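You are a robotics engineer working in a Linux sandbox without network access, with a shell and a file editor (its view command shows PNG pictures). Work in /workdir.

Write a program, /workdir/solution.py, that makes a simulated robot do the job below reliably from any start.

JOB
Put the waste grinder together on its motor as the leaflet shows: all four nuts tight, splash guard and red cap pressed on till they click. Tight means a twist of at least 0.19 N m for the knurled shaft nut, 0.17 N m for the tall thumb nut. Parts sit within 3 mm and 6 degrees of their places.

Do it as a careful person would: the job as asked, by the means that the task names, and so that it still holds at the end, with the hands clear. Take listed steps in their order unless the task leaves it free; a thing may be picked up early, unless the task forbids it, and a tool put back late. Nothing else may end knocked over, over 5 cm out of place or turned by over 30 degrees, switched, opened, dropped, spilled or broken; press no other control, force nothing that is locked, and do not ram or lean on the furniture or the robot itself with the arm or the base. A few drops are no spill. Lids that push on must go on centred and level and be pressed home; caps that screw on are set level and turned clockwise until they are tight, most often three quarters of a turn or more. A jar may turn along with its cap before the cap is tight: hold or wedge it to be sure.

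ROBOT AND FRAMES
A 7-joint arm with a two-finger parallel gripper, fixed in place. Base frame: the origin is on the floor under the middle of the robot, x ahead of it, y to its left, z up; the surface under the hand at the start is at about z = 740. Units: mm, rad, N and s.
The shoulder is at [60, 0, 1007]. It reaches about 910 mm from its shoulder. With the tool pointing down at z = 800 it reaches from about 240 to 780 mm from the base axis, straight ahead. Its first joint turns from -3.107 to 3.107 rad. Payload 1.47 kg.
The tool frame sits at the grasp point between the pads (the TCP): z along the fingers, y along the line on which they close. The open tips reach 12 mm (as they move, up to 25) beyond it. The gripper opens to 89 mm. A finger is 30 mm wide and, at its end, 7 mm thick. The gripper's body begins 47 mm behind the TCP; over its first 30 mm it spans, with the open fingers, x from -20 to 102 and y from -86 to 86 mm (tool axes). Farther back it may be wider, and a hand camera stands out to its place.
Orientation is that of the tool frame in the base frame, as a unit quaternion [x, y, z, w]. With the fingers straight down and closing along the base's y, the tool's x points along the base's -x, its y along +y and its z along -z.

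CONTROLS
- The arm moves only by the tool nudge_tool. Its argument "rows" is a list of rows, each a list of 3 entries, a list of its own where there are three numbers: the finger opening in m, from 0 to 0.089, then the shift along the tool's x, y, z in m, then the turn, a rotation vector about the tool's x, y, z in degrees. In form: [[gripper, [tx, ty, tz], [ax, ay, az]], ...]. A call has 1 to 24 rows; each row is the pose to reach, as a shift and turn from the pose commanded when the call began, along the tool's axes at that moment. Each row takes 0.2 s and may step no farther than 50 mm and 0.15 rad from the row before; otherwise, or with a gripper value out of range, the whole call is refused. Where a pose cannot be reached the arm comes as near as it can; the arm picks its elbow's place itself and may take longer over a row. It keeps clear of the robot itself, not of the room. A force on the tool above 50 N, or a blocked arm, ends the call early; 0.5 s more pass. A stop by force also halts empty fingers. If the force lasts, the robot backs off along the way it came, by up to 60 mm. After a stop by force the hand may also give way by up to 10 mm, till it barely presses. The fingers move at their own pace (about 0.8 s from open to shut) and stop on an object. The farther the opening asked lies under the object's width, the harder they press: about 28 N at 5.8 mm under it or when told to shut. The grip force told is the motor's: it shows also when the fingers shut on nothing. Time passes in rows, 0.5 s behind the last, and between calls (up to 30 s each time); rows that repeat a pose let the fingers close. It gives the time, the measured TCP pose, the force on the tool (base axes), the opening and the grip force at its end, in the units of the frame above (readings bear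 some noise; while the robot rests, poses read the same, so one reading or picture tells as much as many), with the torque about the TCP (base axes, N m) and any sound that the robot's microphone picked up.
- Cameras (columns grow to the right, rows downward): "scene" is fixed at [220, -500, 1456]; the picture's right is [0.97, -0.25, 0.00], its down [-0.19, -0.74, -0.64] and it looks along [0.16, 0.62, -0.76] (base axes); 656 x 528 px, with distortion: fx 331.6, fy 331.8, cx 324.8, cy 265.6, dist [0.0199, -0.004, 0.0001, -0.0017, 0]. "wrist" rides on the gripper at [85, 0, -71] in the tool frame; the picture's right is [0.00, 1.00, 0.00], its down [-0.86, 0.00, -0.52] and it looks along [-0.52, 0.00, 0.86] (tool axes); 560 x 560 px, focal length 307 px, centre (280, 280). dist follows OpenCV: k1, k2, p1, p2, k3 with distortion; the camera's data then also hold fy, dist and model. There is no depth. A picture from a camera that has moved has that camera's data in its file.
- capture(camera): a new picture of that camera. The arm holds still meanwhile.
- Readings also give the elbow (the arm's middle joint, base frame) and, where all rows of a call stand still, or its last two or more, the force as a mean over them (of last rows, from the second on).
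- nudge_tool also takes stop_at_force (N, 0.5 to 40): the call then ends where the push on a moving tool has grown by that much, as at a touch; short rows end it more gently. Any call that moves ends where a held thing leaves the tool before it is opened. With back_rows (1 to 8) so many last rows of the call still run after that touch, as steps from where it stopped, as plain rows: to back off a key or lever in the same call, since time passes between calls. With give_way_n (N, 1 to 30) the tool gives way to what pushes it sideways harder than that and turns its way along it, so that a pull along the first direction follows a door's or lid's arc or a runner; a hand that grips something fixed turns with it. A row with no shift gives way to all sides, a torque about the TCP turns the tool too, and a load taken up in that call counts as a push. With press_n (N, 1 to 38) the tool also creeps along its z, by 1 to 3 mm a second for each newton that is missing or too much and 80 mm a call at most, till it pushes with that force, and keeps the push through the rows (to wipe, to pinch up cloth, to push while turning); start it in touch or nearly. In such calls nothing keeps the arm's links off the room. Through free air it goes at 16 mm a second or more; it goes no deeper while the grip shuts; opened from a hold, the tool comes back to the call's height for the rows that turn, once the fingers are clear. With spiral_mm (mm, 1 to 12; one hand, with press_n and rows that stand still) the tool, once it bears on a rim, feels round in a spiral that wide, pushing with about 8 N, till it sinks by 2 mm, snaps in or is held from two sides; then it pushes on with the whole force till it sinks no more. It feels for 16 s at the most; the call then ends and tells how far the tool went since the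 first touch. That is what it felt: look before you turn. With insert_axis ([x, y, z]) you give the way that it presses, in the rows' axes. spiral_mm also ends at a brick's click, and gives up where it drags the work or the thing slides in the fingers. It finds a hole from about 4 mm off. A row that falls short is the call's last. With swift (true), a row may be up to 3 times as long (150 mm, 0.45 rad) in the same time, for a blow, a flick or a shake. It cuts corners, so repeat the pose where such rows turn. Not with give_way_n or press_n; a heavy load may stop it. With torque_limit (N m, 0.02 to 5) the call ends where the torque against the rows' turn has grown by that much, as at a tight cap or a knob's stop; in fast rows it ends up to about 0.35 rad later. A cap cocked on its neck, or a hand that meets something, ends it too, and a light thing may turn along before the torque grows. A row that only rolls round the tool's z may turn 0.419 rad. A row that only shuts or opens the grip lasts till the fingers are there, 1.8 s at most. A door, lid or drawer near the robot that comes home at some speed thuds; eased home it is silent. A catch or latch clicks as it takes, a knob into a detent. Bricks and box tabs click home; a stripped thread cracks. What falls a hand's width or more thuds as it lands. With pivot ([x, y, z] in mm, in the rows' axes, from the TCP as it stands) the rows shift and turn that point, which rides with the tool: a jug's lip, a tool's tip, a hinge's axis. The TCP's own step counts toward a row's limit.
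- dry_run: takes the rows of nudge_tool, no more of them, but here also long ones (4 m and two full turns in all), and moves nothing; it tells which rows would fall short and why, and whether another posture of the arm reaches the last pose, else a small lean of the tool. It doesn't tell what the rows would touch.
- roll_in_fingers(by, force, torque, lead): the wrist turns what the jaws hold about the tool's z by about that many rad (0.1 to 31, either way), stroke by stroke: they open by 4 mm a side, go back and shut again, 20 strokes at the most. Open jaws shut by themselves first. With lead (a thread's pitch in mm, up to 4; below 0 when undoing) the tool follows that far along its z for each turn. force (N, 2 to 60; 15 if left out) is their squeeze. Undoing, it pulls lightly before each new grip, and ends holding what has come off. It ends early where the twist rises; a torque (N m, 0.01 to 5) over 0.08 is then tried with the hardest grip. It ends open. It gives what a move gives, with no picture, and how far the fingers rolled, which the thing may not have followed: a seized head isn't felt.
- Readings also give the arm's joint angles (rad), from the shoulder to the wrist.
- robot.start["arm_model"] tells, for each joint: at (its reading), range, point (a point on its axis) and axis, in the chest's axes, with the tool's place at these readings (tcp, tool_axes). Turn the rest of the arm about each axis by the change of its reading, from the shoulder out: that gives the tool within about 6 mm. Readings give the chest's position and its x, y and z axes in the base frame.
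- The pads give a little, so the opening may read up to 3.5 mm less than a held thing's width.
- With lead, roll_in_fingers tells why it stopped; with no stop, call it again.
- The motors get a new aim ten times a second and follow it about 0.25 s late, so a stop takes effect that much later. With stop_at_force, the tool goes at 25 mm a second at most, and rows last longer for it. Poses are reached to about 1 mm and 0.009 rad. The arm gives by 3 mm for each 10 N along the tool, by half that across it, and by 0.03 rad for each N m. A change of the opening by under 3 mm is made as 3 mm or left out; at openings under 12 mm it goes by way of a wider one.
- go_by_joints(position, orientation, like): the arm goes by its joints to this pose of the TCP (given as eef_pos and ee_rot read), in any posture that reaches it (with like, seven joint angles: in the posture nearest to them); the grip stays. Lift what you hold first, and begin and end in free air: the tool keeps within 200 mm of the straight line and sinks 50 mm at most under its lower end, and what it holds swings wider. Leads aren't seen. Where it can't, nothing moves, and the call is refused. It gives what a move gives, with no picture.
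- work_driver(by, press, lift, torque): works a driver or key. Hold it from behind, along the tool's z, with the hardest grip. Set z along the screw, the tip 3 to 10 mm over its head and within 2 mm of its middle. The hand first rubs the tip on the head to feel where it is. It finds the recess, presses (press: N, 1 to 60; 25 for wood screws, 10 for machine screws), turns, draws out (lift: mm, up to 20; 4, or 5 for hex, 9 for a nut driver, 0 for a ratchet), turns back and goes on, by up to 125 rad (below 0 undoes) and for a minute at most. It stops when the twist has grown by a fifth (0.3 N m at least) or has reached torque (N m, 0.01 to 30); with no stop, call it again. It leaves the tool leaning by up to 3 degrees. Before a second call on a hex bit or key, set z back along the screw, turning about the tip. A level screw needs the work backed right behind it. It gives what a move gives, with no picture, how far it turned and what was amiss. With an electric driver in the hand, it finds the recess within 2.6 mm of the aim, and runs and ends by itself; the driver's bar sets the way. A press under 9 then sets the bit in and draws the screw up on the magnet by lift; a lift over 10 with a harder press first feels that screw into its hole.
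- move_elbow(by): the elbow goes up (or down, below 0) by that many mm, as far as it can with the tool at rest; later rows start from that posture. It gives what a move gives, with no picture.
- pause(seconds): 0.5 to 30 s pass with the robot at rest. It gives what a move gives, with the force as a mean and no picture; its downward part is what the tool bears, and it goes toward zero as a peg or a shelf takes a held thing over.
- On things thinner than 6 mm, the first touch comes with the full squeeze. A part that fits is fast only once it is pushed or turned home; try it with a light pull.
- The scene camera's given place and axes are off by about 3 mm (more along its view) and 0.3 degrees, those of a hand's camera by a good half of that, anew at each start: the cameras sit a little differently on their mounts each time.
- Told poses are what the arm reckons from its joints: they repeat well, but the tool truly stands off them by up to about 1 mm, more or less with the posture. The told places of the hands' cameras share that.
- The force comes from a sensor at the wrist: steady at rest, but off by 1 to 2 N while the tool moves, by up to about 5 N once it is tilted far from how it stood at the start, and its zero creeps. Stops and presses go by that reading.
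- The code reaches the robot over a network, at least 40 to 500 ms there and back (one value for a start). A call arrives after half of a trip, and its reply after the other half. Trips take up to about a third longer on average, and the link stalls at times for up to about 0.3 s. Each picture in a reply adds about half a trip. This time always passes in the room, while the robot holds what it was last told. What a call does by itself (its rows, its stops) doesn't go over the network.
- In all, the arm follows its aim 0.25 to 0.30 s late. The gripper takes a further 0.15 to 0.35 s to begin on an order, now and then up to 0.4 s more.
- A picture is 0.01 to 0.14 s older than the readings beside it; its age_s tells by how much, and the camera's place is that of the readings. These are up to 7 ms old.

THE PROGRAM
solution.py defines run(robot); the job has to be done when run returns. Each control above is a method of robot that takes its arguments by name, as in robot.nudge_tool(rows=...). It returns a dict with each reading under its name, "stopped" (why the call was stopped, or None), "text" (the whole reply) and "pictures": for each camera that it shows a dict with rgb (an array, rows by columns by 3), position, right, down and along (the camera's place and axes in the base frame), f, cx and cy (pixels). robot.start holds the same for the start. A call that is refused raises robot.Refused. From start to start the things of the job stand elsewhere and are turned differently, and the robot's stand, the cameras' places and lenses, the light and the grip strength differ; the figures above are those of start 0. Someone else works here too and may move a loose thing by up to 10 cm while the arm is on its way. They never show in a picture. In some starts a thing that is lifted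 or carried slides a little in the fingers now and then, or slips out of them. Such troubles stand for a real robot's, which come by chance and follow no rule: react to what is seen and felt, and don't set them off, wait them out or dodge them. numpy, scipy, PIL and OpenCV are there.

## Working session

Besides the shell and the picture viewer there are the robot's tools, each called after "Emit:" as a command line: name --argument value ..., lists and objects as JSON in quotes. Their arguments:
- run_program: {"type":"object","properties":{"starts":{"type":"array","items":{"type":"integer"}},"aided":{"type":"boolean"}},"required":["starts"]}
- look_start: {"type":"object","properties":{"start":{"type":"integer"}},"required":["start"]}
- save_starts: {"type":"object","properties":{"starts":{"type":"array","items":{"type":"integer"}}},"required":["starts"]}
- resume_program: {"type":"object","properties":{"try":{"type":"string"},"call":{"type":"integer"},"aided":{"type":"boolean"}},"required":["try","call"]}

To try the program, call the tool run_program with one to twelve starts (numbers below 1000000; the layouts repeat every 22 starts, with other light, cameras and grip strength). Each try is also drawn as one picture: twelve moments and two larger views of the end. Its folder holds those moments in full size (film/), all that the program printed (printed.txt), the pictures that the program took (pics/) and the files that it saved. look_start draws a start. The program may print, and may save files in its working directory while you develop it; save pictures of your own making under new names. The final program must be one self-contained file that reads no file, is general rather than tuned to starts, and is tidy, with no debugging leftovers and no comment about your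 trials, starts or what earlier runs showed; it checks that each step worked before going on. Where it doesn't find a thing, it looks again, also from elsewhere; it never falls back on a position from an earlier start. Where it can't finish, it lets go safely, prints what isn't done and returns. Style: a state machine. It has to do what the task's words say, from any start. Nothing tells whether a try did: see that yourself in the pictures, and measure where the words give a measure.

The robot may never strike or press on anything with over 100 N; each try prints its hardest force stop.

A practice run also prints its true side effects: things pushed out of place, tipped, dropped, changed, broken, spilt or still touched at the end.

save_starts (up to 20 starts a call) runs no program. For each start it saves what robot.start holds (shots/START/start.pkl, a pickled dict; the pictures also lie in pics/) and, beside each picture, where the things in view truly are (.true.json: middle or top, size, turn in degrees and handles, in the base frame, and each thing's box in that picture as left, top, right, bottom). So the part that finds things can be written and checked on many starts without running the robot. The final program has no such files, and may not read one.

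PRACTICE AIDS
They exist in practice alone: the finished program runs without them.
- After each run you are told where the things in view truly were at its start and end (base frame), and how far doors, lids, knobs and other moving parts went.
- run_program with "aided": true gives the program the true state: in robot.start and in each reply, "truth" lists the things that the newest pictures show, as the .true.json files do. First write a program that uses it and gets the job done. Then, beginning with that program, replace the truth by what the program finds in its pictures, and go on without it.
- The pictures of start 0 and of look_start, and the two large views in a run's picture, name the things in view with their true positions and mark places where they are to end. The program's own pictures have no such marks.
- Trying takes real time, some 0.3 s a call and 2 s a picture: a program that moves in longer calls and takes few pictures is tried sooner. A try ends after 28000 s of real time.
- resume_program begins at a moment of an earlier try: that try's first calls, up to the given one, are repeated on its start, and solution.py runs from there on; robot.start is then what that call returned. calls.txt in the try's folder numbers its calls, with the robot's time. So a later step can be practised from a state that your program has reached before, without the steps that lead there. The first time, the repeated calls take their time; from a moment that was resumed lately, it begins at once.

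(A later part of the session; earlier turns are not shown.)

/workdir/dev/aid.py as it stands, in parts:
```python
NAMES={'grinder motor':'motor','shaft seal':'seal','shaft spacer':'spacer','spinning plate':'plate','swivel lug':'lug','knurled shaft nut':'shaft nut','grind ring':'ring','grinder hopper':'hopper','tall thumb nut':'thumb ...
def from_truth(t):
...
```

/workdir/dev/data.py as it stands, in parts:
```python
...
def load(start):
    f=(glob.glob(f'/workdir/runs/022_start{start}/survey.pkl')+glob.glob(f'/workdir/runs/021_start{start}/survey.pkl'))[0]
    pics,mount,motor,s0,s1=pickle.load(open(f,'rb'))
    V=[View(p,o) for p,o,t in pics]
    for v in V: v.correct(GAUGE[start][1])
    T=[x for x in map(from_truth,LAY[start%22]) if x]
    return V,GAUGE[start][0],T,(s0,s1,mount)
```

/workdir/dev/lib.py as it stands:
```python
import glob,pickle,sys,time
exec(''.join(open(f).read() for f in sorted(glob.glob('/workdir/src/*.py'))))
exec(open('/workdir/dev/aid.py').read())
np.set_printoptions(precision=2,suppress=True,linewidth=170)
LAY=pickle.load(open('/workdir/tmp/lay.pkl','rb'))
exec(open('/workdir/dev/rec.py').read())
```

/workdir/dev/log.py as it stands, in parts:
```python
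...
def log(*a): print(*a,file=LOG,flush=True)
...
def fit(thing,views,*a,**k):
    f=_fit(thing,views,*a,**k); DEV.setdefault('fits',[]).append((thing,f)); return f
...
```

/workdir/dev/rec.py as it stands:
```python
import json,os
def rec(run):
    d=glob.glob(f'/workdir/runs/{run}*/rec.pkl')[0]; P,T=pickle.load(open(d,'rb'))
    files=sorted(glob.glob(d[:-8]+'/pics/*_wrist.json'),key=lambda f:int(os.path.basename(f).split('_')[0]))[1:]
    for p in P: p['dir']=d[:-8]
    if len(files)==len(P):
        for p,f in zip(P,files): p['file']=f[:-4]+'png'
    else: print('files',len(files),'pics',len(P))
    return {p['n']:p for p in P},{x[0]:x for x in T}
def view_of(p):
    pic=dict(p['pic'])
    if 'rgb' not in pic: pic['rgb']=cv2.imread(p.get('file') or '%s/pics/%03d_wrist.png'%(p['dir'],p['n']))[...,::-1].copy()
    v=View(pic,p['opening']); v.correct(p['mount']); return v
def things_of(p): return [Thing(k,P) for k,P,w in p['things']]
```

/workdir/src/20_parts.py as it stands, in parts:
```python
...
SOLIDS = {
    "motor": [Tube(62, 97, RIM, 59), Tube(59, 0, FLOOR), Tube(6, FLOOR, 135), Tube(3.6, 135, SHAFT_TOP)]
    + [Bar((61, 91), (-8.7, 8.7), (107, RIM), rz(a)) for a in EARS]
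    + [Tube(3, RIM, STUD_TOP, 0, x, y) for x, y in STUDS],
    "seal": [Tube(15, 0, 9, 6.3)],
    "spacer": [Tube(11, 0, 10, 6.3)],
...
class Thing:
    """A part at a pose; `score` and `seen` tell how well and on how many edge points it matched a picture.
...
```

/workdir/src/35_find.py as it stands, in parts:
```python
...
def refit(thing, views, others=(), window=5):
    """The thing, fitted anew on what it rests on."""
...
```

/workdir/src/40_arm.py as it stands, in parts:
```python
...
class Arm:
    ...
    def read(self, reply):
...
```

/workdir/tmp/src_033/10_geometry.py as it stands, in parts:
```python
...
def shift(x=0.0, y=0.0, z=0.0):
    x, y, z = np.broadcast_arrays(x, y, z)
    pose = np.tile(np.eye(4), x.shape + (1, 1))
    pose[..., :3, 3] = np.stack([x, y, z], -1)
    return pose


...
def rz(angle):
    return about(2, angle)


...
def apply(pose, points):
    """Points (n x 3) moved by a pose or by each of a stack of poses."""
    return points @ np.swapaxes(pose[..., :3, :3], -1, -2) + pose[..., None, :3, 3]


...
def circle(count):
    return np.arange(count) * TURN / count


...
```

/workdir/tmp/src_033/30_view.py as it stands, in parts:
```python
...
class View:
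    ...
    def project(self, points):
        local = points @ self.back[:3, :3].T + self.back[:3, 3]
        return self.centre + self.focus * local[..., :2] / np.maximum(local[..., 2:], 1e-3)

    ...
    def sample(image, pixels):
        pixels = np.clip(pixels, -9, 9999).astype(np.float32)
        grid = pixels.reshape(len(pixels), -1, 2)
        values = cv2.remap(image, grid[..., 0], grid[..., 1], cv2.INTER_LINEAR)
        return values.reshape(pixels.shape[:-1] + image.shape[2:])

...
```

Emit:
run_program --starts '[22,26,30,31,34,36]' --aided true

```text
start 22: the program ran to its end; ended at 286 s after 129 calls; force stops 0; side effects: none; picture: runs/034_start22/film.png
truly, at the start (base frame, mm): shaft seal middle [294.0, 265.0, 744.0], turned -108.0 degrees; shaft spacer middle [276.0, -207.0, 745.0], turned -5.0 degrees; spinning plate middle [449.0, -269.0, 748.0], turned 83.0 degrees; swivel lug middle [370.0, 162.0, 746.0], turned 48.0 degrees; swivel lug middle [423.0, -143.0, 746.0], turned -17.0 degrees; grind ring middle [672.0, -250.0, 760.0], turned 107.0 degrees; grinder hopper middle [560.0, 254.0, 781.0], turned -87.0 degrees; knurled shaft nut middle [632.0, -73.0, 748.0], turned 90.0 degrees; tall thumb nut middle [276.0, 98.0, 750.0], turned -141.0 degrees; tall thumb nut middle [332.0, -300.0, 751.0], turned -174.0 degrees; tall thumb nut middle [363.0, 53.0, 751.0], turned 147.0 degrees; splash guard middle [395.0, 275.0, 748.0], turned 111.0 degrees; inlet cap middle [349.0, -70.0, 749.0], turned 41.0 degrees
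truly, at the end (base frame, mm): shaft seal middle [294.0, 265.0, 744.0], turned -108.0 degrees; shaft spacer middle [276.0, -207.0, 745.0], turned -5.0 degrees; spinning plate middle [449.0, -269.0, 748.0], turned 83.0 degrees; swivel lug middle [370.0, 162.0, 746.0], turned 48.0 degrees; swivel lug middle [423.0, -143.0, 746.0], turned -17.0 degrees; grind ring middle [672.0, -250.0, 760.0], turned 107.0 degrees; grinder hopper middle [560.0, 254.0, 781.0], turned -87.0 degrees; tall thumb nut middle [276.0, 98.0, 750.0], turned -141.0 degrees; tall thumb nut middle [332.0, -300.0, 751.0], turned -174.0 degrees; tall thumb nut middle [363.0, 53.0, 751.0], turned 147.0 degrees; splash guard middle [395.0, 275.0, 748.0], turned 111.0 degrees; inlet cap middle [516.0, -179.0, 749.0], turned 113.0 degrees; nut holder middle [328.0, -175.0, 751.0], turned -90.0 degrees; resin cartridge middle [573.0, -365.0, 795.0], turned -90.0 degrees; inlet elbow middle [455.0, -370.0, 755.0], turned -90.0 degrees; grinder motor middle [507.0, 50.0, 814.0], turned -90.0 degrees

start 26: the program ran to its end; ended at 457 s after 203 calls; force stops 0; side effects: none; picture: runs/034_start26/film.png
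truly, at the start (base frame, mm): shaft seal middle [286.0, 419.0, 744.0], turned -50.0 degrees; shaft spacer middle [338.0, 148.0, 745.0], turned -109.0 degrees; spinning plate middle [470.0, 66.0, 748.0], turned 0.0 degrees; swivel lug middle [372.0, 210.0, 746.0], turned -81.0 degrees; swivel lug middle [377.0, 389.0, 746.0], turned 74.0 degrees; grind ring middle [608.0, -37.0, 760.0], turned -105.0 degrees; grinder hopper middle [596.0, 462.0, 781.0], turned 5.0 degrees; knurled shaft nut middle [267.0, 51.0, 748.0], turned 97.0 degrees; tall thumb nut middle [350.0, 289.0, 750.0], turned 28.0 degrees; tall thumb nut middle [374.0, 216.0, 760.0], turned 87.0 degrees; tall thumb nut middle [481.0, -65.0, 751.0], turned -39.0 degrees; splash guard middle [398.0, 486.0, 748.0], turned -62.0 degrees; inlet cap middle [632.0, 192.0, 749.0], turned -29.0 degrees; grinder motor middle [507.0, 250.0, 814.0], turned -90.0 degrees
truly, at the end (base frame, mm): shaft seal middle [286.0, 419.0, 744.0], turned -50.0 degrees; shaft spacer middle [338.0, 148.0, 745.0], turned -109.0 degrees; spinning plate middle [470.0, 66.0, 748.0], turned 0.0 degrees; swivel lug middle [372.0, 210.0, 746.0], turned -81.0 degrees; swivel lug middle [377.0, 389.0, 746.0], turned 74.0 degrees; grind ring middle [608.0, -37.0, 760.0], turned -105.0 degrees; grinder hopper middle [596.0, 462.0, 781.0], turned 5.0 degrees; knurled shaft nut middle [321.0, 476.0, 748.0], turned 89.0 degrees; tall thumb nut middle [350.0, 289.0, 750.0], turned 28.0 degrees; tall thumb nut middle [374.0, 216.0, 760.0], turned 87.0 degrees; tall thumb nut middle [481.0, -65.0, 751.0], turned -39.0 degrees; splash guard middle [398.0, 486.0, 748.0], turned -62.0 degrees; inlet cap middle [632.0, 192.0, 749.0], turned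 -29.0 degrees; grinder motor middle [507.0, 250.0, 814.0], turned -90.0 degrees

start 30: the program ran to its end; ended at 436 s after 192 calls; force stops 0; side effects: none; picture: runs/034_start30/film.png
truly, at the start (base frame, mm): shaft seal middle [291.0, 169.0, 744.0], turned 142.0 degrees; shaft spacer middle [463.0, 238.0, 745.0], turned -89.0 degrees; spinning plate middle [462.0, -285.0, 748.0], turned 7.0 degrees; swivel lug middle [452.0, 170.0, 746.0], turned -25.0 degrees; swivel lug middle [359.0, -97.0, 746.0], turned -51.0 degrees; grind ring middle [600.0, -196.0, 760.0], turned 178.0 degrees; grinder hopper middle [585.0, 232.0, 781.0], turned 1.0 degrees; knurled shaft nut middle [397.0, 75.0, 748.0], turned -100.0 degrees; tall thumb nut middle [300.0, -7.0, 750.0], turned 143.0 degrees; tall thumb nut middle [342.0, -325.0, 750.0], turned 151.0 degrees; tall thumb nut middle [479.0, -176.0, 750.0], turned -177.0 degrees; splash guard middle [350.0, 272.0, 748.0], turned 179.0 degrees; inlet cap middle [327.0, 109.0, 749.0], turned -99.0 degrees; nut holder middle [328.0, -225.0, 751.0], turned -90.0 degrees; grinder motor middle [507.0, 0.0, 814.0], turned -90.0 degrees; resin cartridge middle [573.0, -415.0, 795.0], turned -90.0 degrees
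truly, at the end (base frame, mm): shaft seal middle [291.0, 169.0, 744.0], turned 142.0 degrees; shaft spacer middle [463.0, 238.0, 745.0], turned -89.0 degrees; spinning plate middle [462.0, -285.0, 748.0], turned 7.0 degrees; swivel lug middle [417.0, 175.0, 746.0], turned -23.0 degrees; swivel lug middle [359.0, -97.0, 746.0], turned -51.0 degrees; grind ring middle [600.0, -196.0, 760.0], turned 178.0 degrees; grinder hopper middle [585.0, 232.0, 781.0], turned 1.0 degrees; knurled shaft nut middle [397.0, 75.0, 748.0], turned -100.0 degrees; tall thumb nut middle [300.0, -7.0, 750.0], turned 143.0 degrees; tall thumb nut middle [342.0, -325.0, 750.0], turned 151.0 degrees; tall thumb nut middle [479.0, -176.0, 750.0], turned -177.0 degrees; splash guard middle [350.0, 272.0, 748.0], turned 179.0 degrees; inlet cap middle [360.0, -257.0, 751.0], turned -177.0 degrees; grinder motor middle [507.0, 0.0, 814.0], turned -90.0 degrees; nut holder middle [328.0, -225.0, 751.0], turned -90.0 degrees
Trouble: stopped on the way: stopped in row 4: the held thing left the tool; the commanded pose is now the measured one

start 31: the program ran to its end; ended at 532 s after 243 calls; force stops 0; side effects: none; picture: runs/034_start31/film.png
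truly, at the start (base frame, mm): shaft seal middle [332.0, 345.0, 744.0], turned -143.0 degrees; shaft spacer middle [460.0, 638.0, 745.0], turned 80.0 degrees; spinning plate middle [494.0, 303.0, 748.0], turned -48.0 degrees; swivel lug middle [134.0, 443.0, 746.0], turned 27.0 degrees; swivel lug middle [257.0, 340.0, 746.0], turned -16.0 degrees; grind ring middle [664.0, 367.0, 760.0], turned -35.0 degrees; grinder hopper middle [256.0, 703.0, 781.0], turned -42.0 degrees; knurled shaft nut middle [481.0, 579.0, 748.0], turned -107.0 degrees; tall thumb nut middle [170.0, 389.0, 750.0], turned 152.0 degrees; tall thumb nut middle [542.0, 195.0, 750.0], turned 178.0 degrees; tall thumb nut middle [587.0, 459.0, 750.0], turned -166.0 degrees; splash guard middle [142.0, 586.0, 748.0], turned -68.0 degrees; inlet cap middle [230.0, 459.0, 749.0], turned -43.0 degrees
truly, at the end (base frame, mm): shaft seal middle [332.0, 345.0, 744.0], turned -143.0 degrees; shaft spacer middle [297.0, 284.0, 751.0], turned -153.0 degrees; spinning plate middle [494.0, 303.0, 748.0], turned -48.0 degrees; swivel lug middle [134.0, 443.0, 746.0], turned 27.0 degrees; swivel lug middle [257.0, 340.0, 746.0], turned -16.0 degrees; grind ring middle [664.0, 367.0, 760.0], turned -35.0 degrees; grinder hopper middle [256.0, 703.0, 781.0], turned -42.0 degrees; knurled shaft nut middle [70.0, 475.0, 748.0], turned -76.0 degrees; tall thumb nut middle [170.0, 389.0, 750.0], turned 152.0 degrees; tall thumb nut middle [542.0, 195.0, 750.0], turned 178.0 degrees; tall thumb nut middle [587.0, 459.0, 750.0], turned -166.0 degrees; splash guard middle [142.0, 586.0, 748.0], turned -68.0 degrees; inlet cap middle [362.0, 385.0, 749.0], turned -11.0 degrees; grinder motor middle [359.0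, 500.0, 814.0], turned -45.0 degrees; nut holder middle [391.0, 214.0, 751.0], turned -45.0 degrees
Trouble: stopped on the way: stopped in row 4: the held thing left the tool; the commanded pose is now the measured one

start 34: the program ran to its end; ended at 518 s after 197 calls; force stops 0; side effects: none; picture: runs/034_start34/film.png
truly, at the start (base frame, mm): shaft seal middle [100.0, 401.0, 744.0], turned 24.0 degrees; shaft spacer middle [255.0, 264.0, 745.0], turned 47.0 degrees; spinning plate middle [409.0, 275.0, 748.0], turned -137.0 degrees; swivel lug middle [127.0, 484.0, 746.0], turned -81.0 degrees; swivel lug middle [479.0, 140.0, 746.0], turned 10.0 degrees; grind ring middle [511.0, 385.0, 760.0], turned 60.0 degrees; grinder hopper middle [216.0, 659.0, 781.0], turned -37.0 degrees; knurled shaft nut middle [152.0, 309.0, 748.0], turned -65.0 degrees; tall thumb nut middle [181.0, 351.0, 751.0], turned 171.0 degrees; tall thumb nut middle [141.0, 436.0, 750.0], turned 148.0 degrees; tall thumb nut middle [287.0, 327.0, 750.0], turned -150.0 degrees; splash guard middle [0.0, 490.0, 748.0], turned 78.0 degrees; inlet cap middle [150.0, 537.0, 749.0], turned 166.0 degrees; grinder motor middle [324.0, 465.0, 814.0], turned -45.0 degrees
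truly, at the end (base frame, mm): shaft seal middle [100.0, 401.0, 744.0], turned 24.0 degrees; shaft spacer middle [255.0, 264.0, 745.0], turned 47.0 degrees; spinning plate middle [409.0, 275.0, 748.0], turned -137.0 degrees; swivel lug middle [495.0, 206.0, 746.0], turned 44.0 degrees; swivel lug middle [479.0, 140.0, 746.0], turned 10.0 degrees; grind ring middle [511.0, 385.0, 760.0], turned 60.0 degrees; grinder hopper middle [216.0, 659.0, 781.0], turned -37.0 degrees; knurled shaft nut middle [515.0, 280.0, 748.0], turned -42.0 degrees; tall thumb nut middle [181.0, 351.0, 751.0], turned 171.0 degrees; tall thumb nut middle [141.0, 436.0, 750.0], turned 148.0 degrees; tall thumb nut middle [287.0, 327.0, 750.0], turned -150.0 degrees; splash guard middle [0.0, 490.0, 748.0], turned 78.0 degrees; inlet cap middle [150.0, 537.0, 749.0], turned 166.0 degrees; resin cartridge middle [663.0, 218.0, 795.0], turned -45.0 degrees; inlet elbow middle [584.0, 131.0, 755.0], turned -45.0 degrees; nut holder middle [356.0, 179.0, 751.0], turned -45.0 degrees

start 36: the program ran to its end; ended at 819 s after 341 calls; force stops 0; side effects: none; picture: runs/034_start36/film.png
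truly, at the start (base frame, mm): shaft seal middle [82.0, 462.0, 744.0], turned -120.0 degrees; shaft spacer middle [226.0, 364.0, 745.0], turned -64.0 degrees; spinning plate middle [470.0, 309.0, 748.0], turned 142.0 degrees; swivel lug middle [488.0, 111.0, 746.0], turned -60.0 degrees; swivel lug middle [204.0, 462.0, 746.0], turned -32.0 degrees; grind ring middle [558.0, 420.0, 760.0], turned -50.0 degrees; grinder hopper middle [247.0, 722.0, 781.0], turned -132.0 degrees; knurled shaft nut middle [260.0, 438.0, 748.0], turned -139.0 degrees; tall thumb nut middle [312.0, 204.0, 751.0], turned -101.0 degrees; tall thumb nut middle [308.0, 343.0, 750.0], turned -101.0 degrees; tall thumb nut middle [635.0, 333.0, 750.0], turned -163.0 degrees; splash guard middle [158.0, 543.0, 748.0], turned 26.0 degrees; inlet cap middle [-6.0, 561.0, 749.0], turned 114.0 degrees; nut holder middle [391.0, 214.0, 751.0], turned -45.0 degrees; resin cartridge middle [699.0, 253.0, 795.0], turned -45.0 degrees; inlet elbow middle [619.0, 166.0, 755.0], turned -45.0 degrees
truly, at the end (base frame, mm): shaft seal middle [82.0, 462.0, 744.0], turned -120.0 degrees; shaft spacer middle [226.0, 364.0, 745.0], turned -64.0 degrees; spinning plate middle [470.0, 309.0, 748.0], turned 142.0 degrees; swivel lug middle [488.0, 111.0, 746.0], turned -60.0 degrees; swivel lug middle [204.0, 462.0, 746.0], turned -32.0 degrees; grind ring middle [558.0, 420.0, 760.0], turned -50.0 degrees; grinder hopper middle [247.0, 722.0, 781.0], turned -132.0 degrees; knurled shaft nut middle [23.0, 518.0, 748.0], turned 129.0 degrees; tall thumb nut middle [312.0, 204.0, 751.0], turned -101.0 degrees; tall thumb nut middle [308.0, 343.0, 750.0], turned -101.0 degrees; tall thumb nut middle [635.0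, 333.0, 750.0], turned -163.0 degrees; splash guard middle [158.0, 543.0, 748.0], turned 26.0 degrees; inlet cap middle [513.0, 203.0, 749.0], turned 156.0 degrees; grinder motor middle [359.0, 500.0, 814.0], turned -45.0 degrees
```

```bash
cd /workdir; for s in 22 26 30 31 34 36; do echo == $s; grep -v "elbow\|out of reach\|grip  \|align\|approach.*top  *$\|motor 0\|find_m\|BEGIN\|END" runs/034_start$s/log.txt | sed 's/  */ /g' | cut -c1-210; done
```

```text
== 22
 17 survey hop60 pla65 rin39 gua56 hol58 thu59 thu59 thu57 sea79 cap64 sha64 spa76 lug64 lug60 lack [] (37s)
MESS no way lug
MESS no way lug
MESS cap 90 cost 1.7 tilt 75
 35 approach 0.71/57 off 0.8 ERR[-0.7 -2.1 0.3] top thu36 
 52 seat n1 over -0.0 dxy [ 0.2 -0. ] F [-0.2 0.3 0.4] 
 55 survey hop60 pla65 rin39 gua56 hol58 thu59 thu59 thu57 sea79 sha64 spa76 lug64 lug60 cap59 lack [] (9s)
 74 examine cap was tilt 90 views 4 best 0.58 | cap 0.58 tilt 90 ERR[0.3 -0.0 -0.0] tilt90 mouth [[0.0, 0.79, 0.0, 0.0], [0.0, 0.0, 0.0, 0.14]] 
RIGHT cap cost 3.5 tilt 30
 110 seat n1 over -1.8 dxy [ 0.1 -0.2] F [ 0.9 -0.7 2.2] 
 113 examine cap was tilt 0 views 4 best 0.55 | cap 0.55 tilt 0 ERR[0.0 -0.2 0.3] mouth [[0, 0, 0, 0], [0.07999999821186066, 0.05000000074505806, 0.05999999865889549, 0.07000000029802322]] 
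== 26
 16 survey hop61 pla60 rin46 gua55 hol60 thu59 thu56L thu53 sea71 cap59 sha53 spa66 lug64 lug50 lack [] (38s)
MESS shaft nut 90 cost 1.6 tilt 78
 51 seat n1 over -0.2 dxy [-0.1 0.1] F [0.9 0.2 0.9] 
 54 examine shaft nut was tilt 90 views 4 best 0.63 | shaft nut 0.63 tilt 90 ERR[0.2 -0.9 -0.3] tilt90 mouth [[0.0, 0.0, 0.47, 0.0], [0.15, 0.0, 0.0, 0.0]] 
MESS shaft nut 180 cost 3.7 tilt 150
 87 seat n1 over -1.2 dxy [ 0.5 -0.1] F [ 0.7 -0.1 0.2] 
MESS no way seal
 90 survey hop61 pla60 rin46 gua55 hol60 thu59 thu56L thu53 sea71 cap59 spa66 lug64 lug50 sha62 lack [] (8s)
 110 examine shaft nut was tilt 0 views 4 best 0.57 | shaft nut 0.57 tilt 180 ERR[1.3 0.0 -0.0] tilt180 mouth [[0.2199999988079071, 0.14000000059604645, 0.47999998927116394, 0.3199999928474426], [0, 0, 0, 0]] 
RIGHT shaft nut cost 2.0 tilt 99
 146 seat n1 over 0.2 dxy [0.1 0.1] F [1.3 0.4 0.4] 
 149 examine shaft nut was tilt 90 views 4 best 0.12 | lug 0.51 tilt 0 ERR[-0.0 -0.8 -0.5] yaw12.1 mouth [[0, 0, 0, 0], [0, 0, 0, 0]] 
 168 survey hop61 pla60 rin46 gua55 hol60 thu59 thu56L thu53 sea71 cap59 spa66 lug64 lug50 sha63 lack [] (9s)
 187 examine shaft nut was tilt 0 views 4 best 0.50 | shaft nut 0.50 tilt 0 ERR[1.1 -0.6 -0.1] mouth [[0, 0, 0, 0], [0.10000000149011612, 0.11999999731779099, 0.1599999964237213, 0.17000000178813934]] 
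== 30
 16 survey hop74 pla75 rin68 gua71 hol75 thu77 thu74 thu64 sea87 cap67 sha73 spa82 lug74 lug69 lack [] (33s)
MESS lug 90 cost 2.4 tilt 82
 49 seat n1 over -1.6 dxy [1.6 0.1] F [-0.1 0.3 -0.1] 
 52 examine lug was tilt 90 views 4 best 0.61 | lug 0.61 tilt 90 ERR[-0.0 0.0 0.3] tilt90 yaw29.9 mouth [[0.0, 0.0, 0.25, 0.0], [0.18, 0.0, 0.0, 0.0]] 
MESS no way lug
MESS cap 90 cost 2.3 tilt 75
 85 seat n1 over 0.4 dxy [0.4 0.2] F [ 0.4 0.2 -0.2] 
 88 examine cap was tilt 90 views 4 best 0.68 | cap 0.68 tilt 90 ERR[0.4 -0.2 -0.0] tilt90 mouth [[0.0, 0.0, 0.86, 0.0], [0.07, 0.0, 0.0, 0.0]] 
MESS cap 180 cost 5.4 tilt 152
 > 119 heard: thud | stopped in row 4: the held thing left the tool; 
 114 carry TROUBLE Trouble('stopped on the way: stopped in row 4: the held thing left the tool; the commanded pose is now the measured one') open 0.0 sq 22.2 F [-0.3 -0.4 0.4]
 120 recover 
 121 survey hop74 pla75 rin68 gua71 hol75 thu77 thu74 thu64 sea87 sha73 spa82 lug69 lug61 cap63 lack [] (9s)
 139 examine cap was tilt 90 views 4 best 0.71 | cap 0.71 tilt 90 ERR[-0.3 0.4 -0.0] tilt90 mouth [[0.0, 0.74, 0.0, 0.0], [0.0, 0.0, 0.0, 0.13]] 
MESS no way cap
RIGHT lug cost 5.9 tilt 39
 173 seat n1 over -3.3 dxy [2.5 0.1] F [0.2 0. 0.8] 
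 176 examine lug was tilt 0 views 4 best 0.68 | lug 0.68 tilt 0 ERR[-0.4 0.1 -0.5] yaw-0.7 mouth [[0, 0, 0, 0], [0.07999999821186066, 0.05999999865889549, 0.11999999731779099, 0.09000000357627869]] 
== 31
 > REFUSED 2 go_by_joints it found no way there; nothing moved
 > REFUSED 7 go_by_joints it found no way there; nothing moved
 > REFUSED 10 go_by_joints it found no way there; nothing moved
 > REFUSED 15 go_by_joints it found no way there; nothing moved
 24 survey hop64 pla66 rin40 gua56 hol57 thu59 thu59 thu57 sea78 cap63 sha59 spa65 lug62 lug57 lack [] (36s)
MESS shaft nut 90 cost 1.1 tilt 71
 55 seat n1 over -1.2 dxy [-0.2 1.3] F [ 0.1 0.7 -0.2] 
MESS spacer 90 cost 2.9 tilt 90
 73 seat n1 over -1.5 dxy [-1. 1.1] F [-1. -0.9 0.6] 
MESS cap 90 cost 2.1 tilt 68
 96 seat n1 over -1.1 dxy [ 1. -0.2] F [-0.3 0. 0.3] 
 99 survey hop64 pla66 rin40 gua56 hol57 thu59 thu59 thu57 sea78 lug62 lug57 cap75 sha56 spa48 lack [] (15s)
 118 examine cap was tilt 90 views 4 best 0.52 | cap 0.52 tilt 90 ERR[0.7 -0.0 -0.0] tilt90 mouth [[0.0, 0.0, 0.82, 0.0], [0.17, 0.0, 0.0, 0.0]] 
 135 examine shaft nut was tilt 90 views 4 best 0.65 | shaft nut 0.65 tilt 90 ERR[0.4 -0.1 -0.3] tilt90 mouth [[0.0, 0.0, 0.35, 0.0], [0.16, 0.0, 0.0, 0.0]] 
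 152 examine spacer was tilt 0 views 0 best 0.00 | spacer 0.48 tilt 0 ERR[5.7 469.6 -6.0] tilt90 
RIGHT cap cost 3.7 tilt 15
 153 approach 0.84/46 off 2.1 ERR[0.8 2.0 -0.0] tilt90 top thu36 thu38 
 > 166 heard: thud | stopped in row 4: the held thing left the tool; 
 163 carry TROUBLE Trouble('stopped on the way: stopped in row 4: the held thing left the tool; the commanded pose is now the measured one') open 0.0 sq 22.9 F [-0.6 0.1 0.3]
 167 recover 
 168 survey hop64 pla66 rin40 gua56 hol57 thu59 thu59 thu57 sea78 lug62 lug57 sha65 spa48 cap66 lack [] (9s)
 186 examine cap was tilt 0 views 4 best 0.58 | cap 0.58 tilt 0 ERR[0.5 -0.3 0.3] mouth [[0, 0, 0, 0], [0.11999999731779099, 0.10000000149011612, 0.09000000357627869, 0.10999999940395355]] 
RIGHT shaft nut cost 3.8 tilt 33
 202 approach 0.75/81 off 1.0 ERR[0.4 -0.9 -0.3] tilt90 top thu34 
 220 seat n1 over -0.7 dxy [0.3 0.2] F [-0.4 -0.5 0.2] 
 > POSTURE 229 [1.56 0.05 0. 2.07 0. 1.03 2.83] [ 1.26 0.05 0.3 2.07 -0.01 1.02 2.84]
 223 examine shaft nut was tilt 0 views 4 best 0.71 | shaft nut 0.71 tilt 0 ERR[0.6 -0.4 -0.0] mouth [[0, 0, 0, 0], [0.07999999821186066, 0.15000000596046448, 0.07999999821186066, 0.11999999731779099]] 
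== 34
 16 survey hop69 pla74 rin64 gua65 hol72 thu70 thu66 thu66 sea76 cap72 sha73 spa77 lug75 lug67 lack [] (38s)
MESS lug 90 cost 2.3 tilt 75
 48 seat n1 over -1.0 dxy [ 0.8 -0.1] F [0. 0.1 1.4] 
 51 examine lug was tilt 90 views 4 best 0.65 | lug 0.65 tilt 90 ERR[0.6 0.2 0.3] tilt90 yaw9.9 mouth [[0.0, 0.0, 0.29, 0.0], [0.18, 0.0, 0.0, 0.0]] 
MESS no way lug
MESS shaft nut 90 cost 2.0 tilt 78
 83 seat n1 over 0.2 dxy [0.2 0.2] F [1.2 0. 0.5] 
 86 survey hop69 pla74 rin64 gua65 hol72 thu70 thu66 thu66 sea76 cap72 spa77 lug75 lug64 sha72 lack [] (9s)
 105 examine shaft nut was tilt 90 views 4 best 0.73 | shaft nut 0.73 tilt 90 ERR[0.2 0.4 -0.3] tilt90 mouth [[0.0, 0.0, 0.43, 0.0], [0.18, 0.0, 0.0, 0.0]] 
RIGHT lug cost 4.4 tilt 39
 138 seat n1 over -3.0 dxy [2.1 0.3] F [0. 0. 0.4] 
 141 examine lug was tilt 0 views 4 best 0.67 | lug 0.67 tilt 0 ERR[-0.6 -0.3 -0.5] yaw0.4 mouth [[0, 0, 0, 0], [0.07999999821186066, 0.15000000596046448, 0.12999999523162842, 0.07000000029802322]] 
RIGHT shaft nut cost 4.2 tilt 33
 178 seat n1 over -2.4 dxy [1. 0.3] F [0.2 0. 0.8] 
 181 examine shaft nut was tilt 0 views 4 best 0.76 | shaft nut 0.76 tilt 0 ERR[-0.3 -0.2 -0.1] mouth [[0, 0, 0, 0], [0.10999999940395355, 0.14000000059604645, 0.18000000715255737, 0.15000000596046448]] 
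== 36
 16 survey hop67 pla70 rin53 gua64 hol65 thu65 thu65 thu62 sea79 cap73 sha69 spa73 lug68 lug66 lack [] (35s)
MESS cap 90 cost 1.9 tilt 68
 52 seat n1 over -1.8 dxy [-1.9 -0.2] F [ 0.1 -0.6 0. ] 
 55 examine cap was tilt 90 views 4 best 0.64 | cap 0.64 tilt 90 ERR[-0.6 0.6 -0.0] tilt90 mouth [[0.0, 0.0, 0.93, 0.0], [0.12, 0.0, 0.0, 0.0]] 
MESS no way cap
MESS shaft nut 90 cost 1.6 tilt 78
 91 seat n1 over -1.3 dxy [ 1.3 -0.1] F [ 0.2 -0.7 0. ] 
 94 examine shaft nut was tilt 90 views 4 best 0.64 | shaft nut 0.64 tilt 90 ERR[0.0 -0.2 -0.3] tilt90 mouth [[0.0, 0.0, 0.41, 0.0], [0.21, 0.0, 0.0, 0.0]] 
MESS shaft nut 180 cost 2.6 tilt 165
 > REFUSED 126 go_by_joints it found no way there; nothing moved
 143 seat n1 over -1.1 dxy [ 0.4 -0.7] F [ 0.8 -0.7 0.5] 
 146 survey hop67 pla70 rin53 gua64 hol65 thu65 thu65 thu62 sea79 spa73 lug68 lug66 cap64 sha73 lack [] (9s)
 165 examine shaft nut was tilt 0 views 4 best 0.63 | shaft nut 0.63 tilt 180 ERR[-0.1 -0.5 -0.1] tilt180 mouth [[0.2199999988079071, 0.3199999928474426, 0.28999999165534973, 0.41999998688697815], [0, 0, 0, 0]]
RIGHT cap cost 2.8 tilt 15
 203 seat n1 over -0.2 dxy [-0. 0.2] F [ 0.9 -0.4 0.6] 
 206 examine cap was tilt 0 views 4 best 0.62 | cap 0.62 tilt 0 ERR[0.4 -0.1 0.3] mouth [[0, 0, 0, 0], [0.09000000357627869, 0.09000000357627869, 0.07000000029802322, 0.10999999940395355]] 
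RIGHT shaft nut cost 2.5 tilt 111
 241 seat n1 over -1.3 dxy [-0.4 1.3] F [0.1 0.5 1. ] 
 244 examine shaft nut was tilt 90 views 4 best 0.33 | cap 0.62 tilt 0 ERR[0.4 -0.1 0.3] mouth [[0, 0, 0, 0], [0, 0, 0, 0]] 
 263 survey hop67 pla70 rin53 gua64 hol65 thu65 thu65 thu62 sea79 spa73 lug68 lug66 cap61 sha65 lack [] (8s)
 283 examine shaft nut was tilt 90 views 4 best 0.58 | shaft nut 0.58 tilt 90 ERR[-0.5 -0.1 -0.2] tilt90 mouth [[0.0, 0.0, 0.41, 0.0], [0.16, 0.0, 0.0, 0.0]] 
RIGHT shaft nut cost 3.0 tilt 18
 319 seat n1 over -0.7 dxy [-0.1 0.4] F [0.1 0.2 0.3] 
 322 examine shaft nut was tilt 0 views 4 best 0.69 | shaft nut 0.69 tilt 0 ERR[-0.5 -0.6 -0.0] mouth [[0, 0, 0, 0], [0.14000000059604645, 0.10999999940395355, 0.15000000596046448, 0.10000000149011612]] 
```

```bash
cd /workdir && cat > tmp/y6.py <<'E'
exec(open('/workdir/dev/lib.py').read())
D=[(r,n,k,t,pose,p) for r,n,k,t,pose,p in pickle.load(open('tmp/tops.pkl','rb')) if k in('lug','shaft nut')]
for d in sorted(glob.glob('runs/03[4-9]_*')):
    r=os.path.basename(d); P,_=rec(r); ns=[n for n in P if P[n]['state']=='examine']
    G=[]
    for n in ns:
        if G and n-G[-1][-1]<8 and len(G[-1])<4: G[-1].append(n)
        else: G.append([n])
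    for g in G:
        p=P[g[0]]; c=p['tool'][:3,3]; T=[t for n in g for t in P[n]['truth'] if NAMES.get(t['name']) in('lug','shaft nut') and np.hypot(*(t['centre']-c)[:2])<25 and t.get('tilt',0) in(0,180)]
        if not T: continue
        t=from_truth(T[0]); V=[view_of(P[n]) for n in g]; f=refit(t,V,(),8)
        D+=[(r+'*',n,t.kind,T[0].get('tilt',0),f.pose,P[n]) for n in g]
def ring(r,z,n=24): return np.c_[r*np.cos(circle(n)),r*np.sin(circle(n)),np.full(n,z)]
rs=np.arange(2.5,8.1,.25); out=[]
for r,n,k,tilt,pose,p in D:
    v=view_of(p); h=SOLIDS[k][0].high
    if r[-1]!='*': pose=fit(Thing(k,pose),[v],window=2).pose
    a=math.atan2(*(v.eye-pose[:3,3])[1::-1]); F=shift(*pose[:3,3])@rz(a)
    out.append((r,n,k,tilt,np.array([v.sample(v.smooth,v.project(apply(F,ring(x,h)))).mean(1) for x in rs])))
pickle.dump((rs,out),open('tmp/prof.pkl','wb'))
E
python tmp/y6.py; cat > tmp/y7.py <<'E'
import pickle,numpy as np,cv2
np.set_printoptions(precision=2,suppress=True,linewidth=170)
rs,O=pickle.load(open('tmp/prof.pkl','rb')); ims=[]
for kind in('shaft nut','lug'):
    im=np.full((400,700,3),255,np.uint8)
    for inv in(0,180):
      for r,n,k,t,G in O:
        if k!=kind or t!=inv: continue
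        y=np.median(G,1) if 0 else G.mean(1); y=y/y[(rs>=6)&(rs<=7)].mean()
        cv2.polylines(im,[np.c_[(rs-2.5)*120+20,380-y*300].astype(np.int32)],0,(0,0,255) if t else (0,160,0) if r[-1]=='*' else (200,150,100),1,cv2.LINE_AA)
    for x in range(3,9): cv2.putText(im,str(x),(int((x-2.5)*120+15),395),0,.5,(0,0,0))
    ims.append(im)
cv2.imwrite('tmp/a.png',np.hstack(ims))
E
python tmp/y7.py
```

```text
(no output)
```

View /workdir/tmp/a.png

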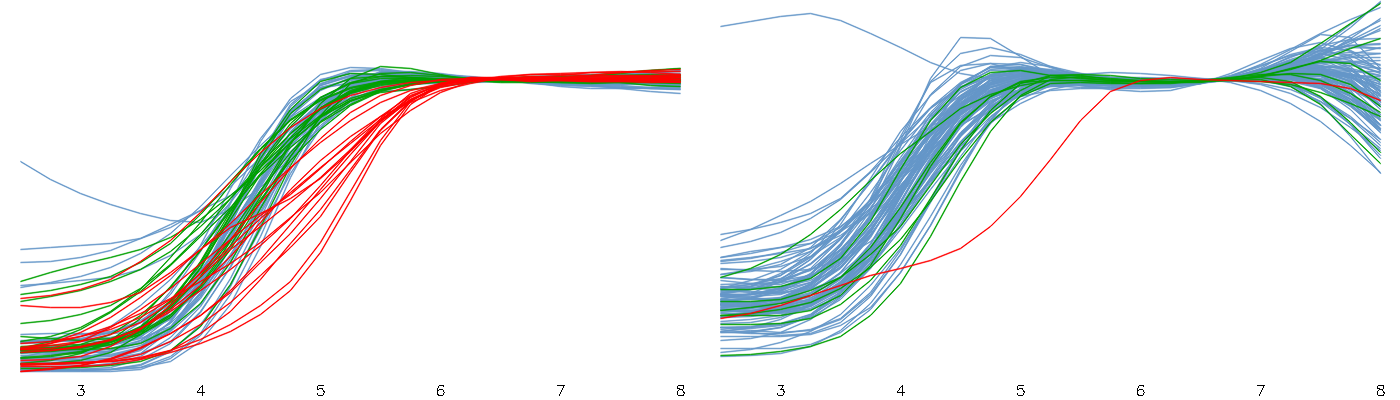

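```bash
cd /workdir && cat > tmp/y8.py <<'E'
import pickle,numpy as np
np.set_printoptions(precision=2,suppress=True,linewidth=170)
rs,O=pickle.load(open('tmp/prof.pkl','rb')); ix=lambda r:int(round((r-2.5)*4))
for kind in('shaft nut','lug'):
  for r1 in(5,5.25,5.5):
    for name,f in (('abs',lambda d:np.abs(d).mean()),('dark',lambda d:-d.mean()),('q25',lambda d:-np.percentile(d,25)),('half',lambda d:-np.sort(d)[:12].mean())):
        S={0:[],180:[]}
        for r,n,k,t,G in O:
            if k==kind: L=np.log(G+3); S[t].append(f(L[ix(r1)]-L[ix(6.75)]))
        print(kind,r1,name,np.percentile(S[0],[50,90,100]),np.sort(S[180])[:12])
E
python tmp/y8.py
```

```text
shaft nut 5 abs [0.11 0.15 0.19] [0.13 0.21 0.24 0.31 0.32 0.34 0.36 0.38 0.42 0.47 0.47 0.55]
shaft nut 5 dark [0.07 0.14 0.18] [0.1  0.19 0.23 0.31 0.31 0.33 0.36 0.38 0.38 0.45 0.47 0.5 ]
shaft nut 5 q25 [0.15 0.21 0.35] [0.2  0.27 0.28 0.42 0.48 0.51 0.52 0.56 0.65 0.69 0.71 0.74]
shaft nut 5 half [0.16 0.22 0.34] [0.22 0.32 0.38 0.43 0.54 0.54 0.58 0.59 0.67 0.7  0.71 0.74]
shaft nut 5.25 abs [0.06 0.09 0.1 ] [0.09 0.13 0.15 0.21 0.22 0.22 0.24 0.24 0.27 0.32 0.32 0.35]
shaft nut 5.25 dark [0.02 0.07 0.08] [0.05 0.1  0.14 0.21 0.21 0.21 0.24 0.24 0.24 0.29 0.31 0.32]
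shaft nut 5.25 q25 [0.06 0.12 0.16] [0.1  0.17 0.18 0.31 0.31 0.35 0.35 0.37 0.43 0.47 0.48 0.53]
shaft nut 5.25 half [0.08 0.12 0.17] [0.13 0.19 0.24 0.31 0.32 0.36 0.37 0.4  0.42 0.48 0.5  0.5 ]
shaft nut 5.5 abs [0.04 0.07 0.1 ] [0.05 0.09 0.09 0.13 0.14 0.14 0.14 0.14 0.16 0.19 0.19 0.2 ]
shaft nut 5.5 dark [0.   0.03 0.05] [0.02 0.04 0.08 0.12 0.12 0.13 0.13 0.13 0.14 0.16 0.16 0.18]
shaft nut 5.5 q25 [0.03 0.06 0.1 ] [0.06 0.1  0.12 0.19 0.2  0.2  0.21 0.23 0.23 0.29 0.29 0.29]
shaft nut 5.5 half [0.04 0.07 0.11] [0.07 0.11 0.15 0.19 0.22 0.22 0.22 0.23 0.23 0.27 0.3  0.31]
lug 5 abs [0.05 0.08 0.23] [0.51]
lug 5 dark [0.01 0.04 0.08] [0.51]
lug 5 q25 [0.04 0.08 0.16] [0.71]
lug 5 half [0.05 0.1  0.28] [0.76]
lug 5.25 abs [0.03 0.05 0.2 ] [0.31]
lug 5.25 dark [-0.    0.02  0.05] [0.31]
lug 5.25 q25 [0.02 0.05 0.17] [0.46]
lug 5.25 half [0.02 0.05 0.25] [0.49]
lug 5.5 abs [0.03 0.04 0.17] [0.14]
lug 5.5 dark [-0.    0.02  0.05] [0.13]
lug 5.5 q25 [0.02 0.05 0.15] [0.23]
lug 5.5 half [0.02 0.05 0.22] [0.25]
```

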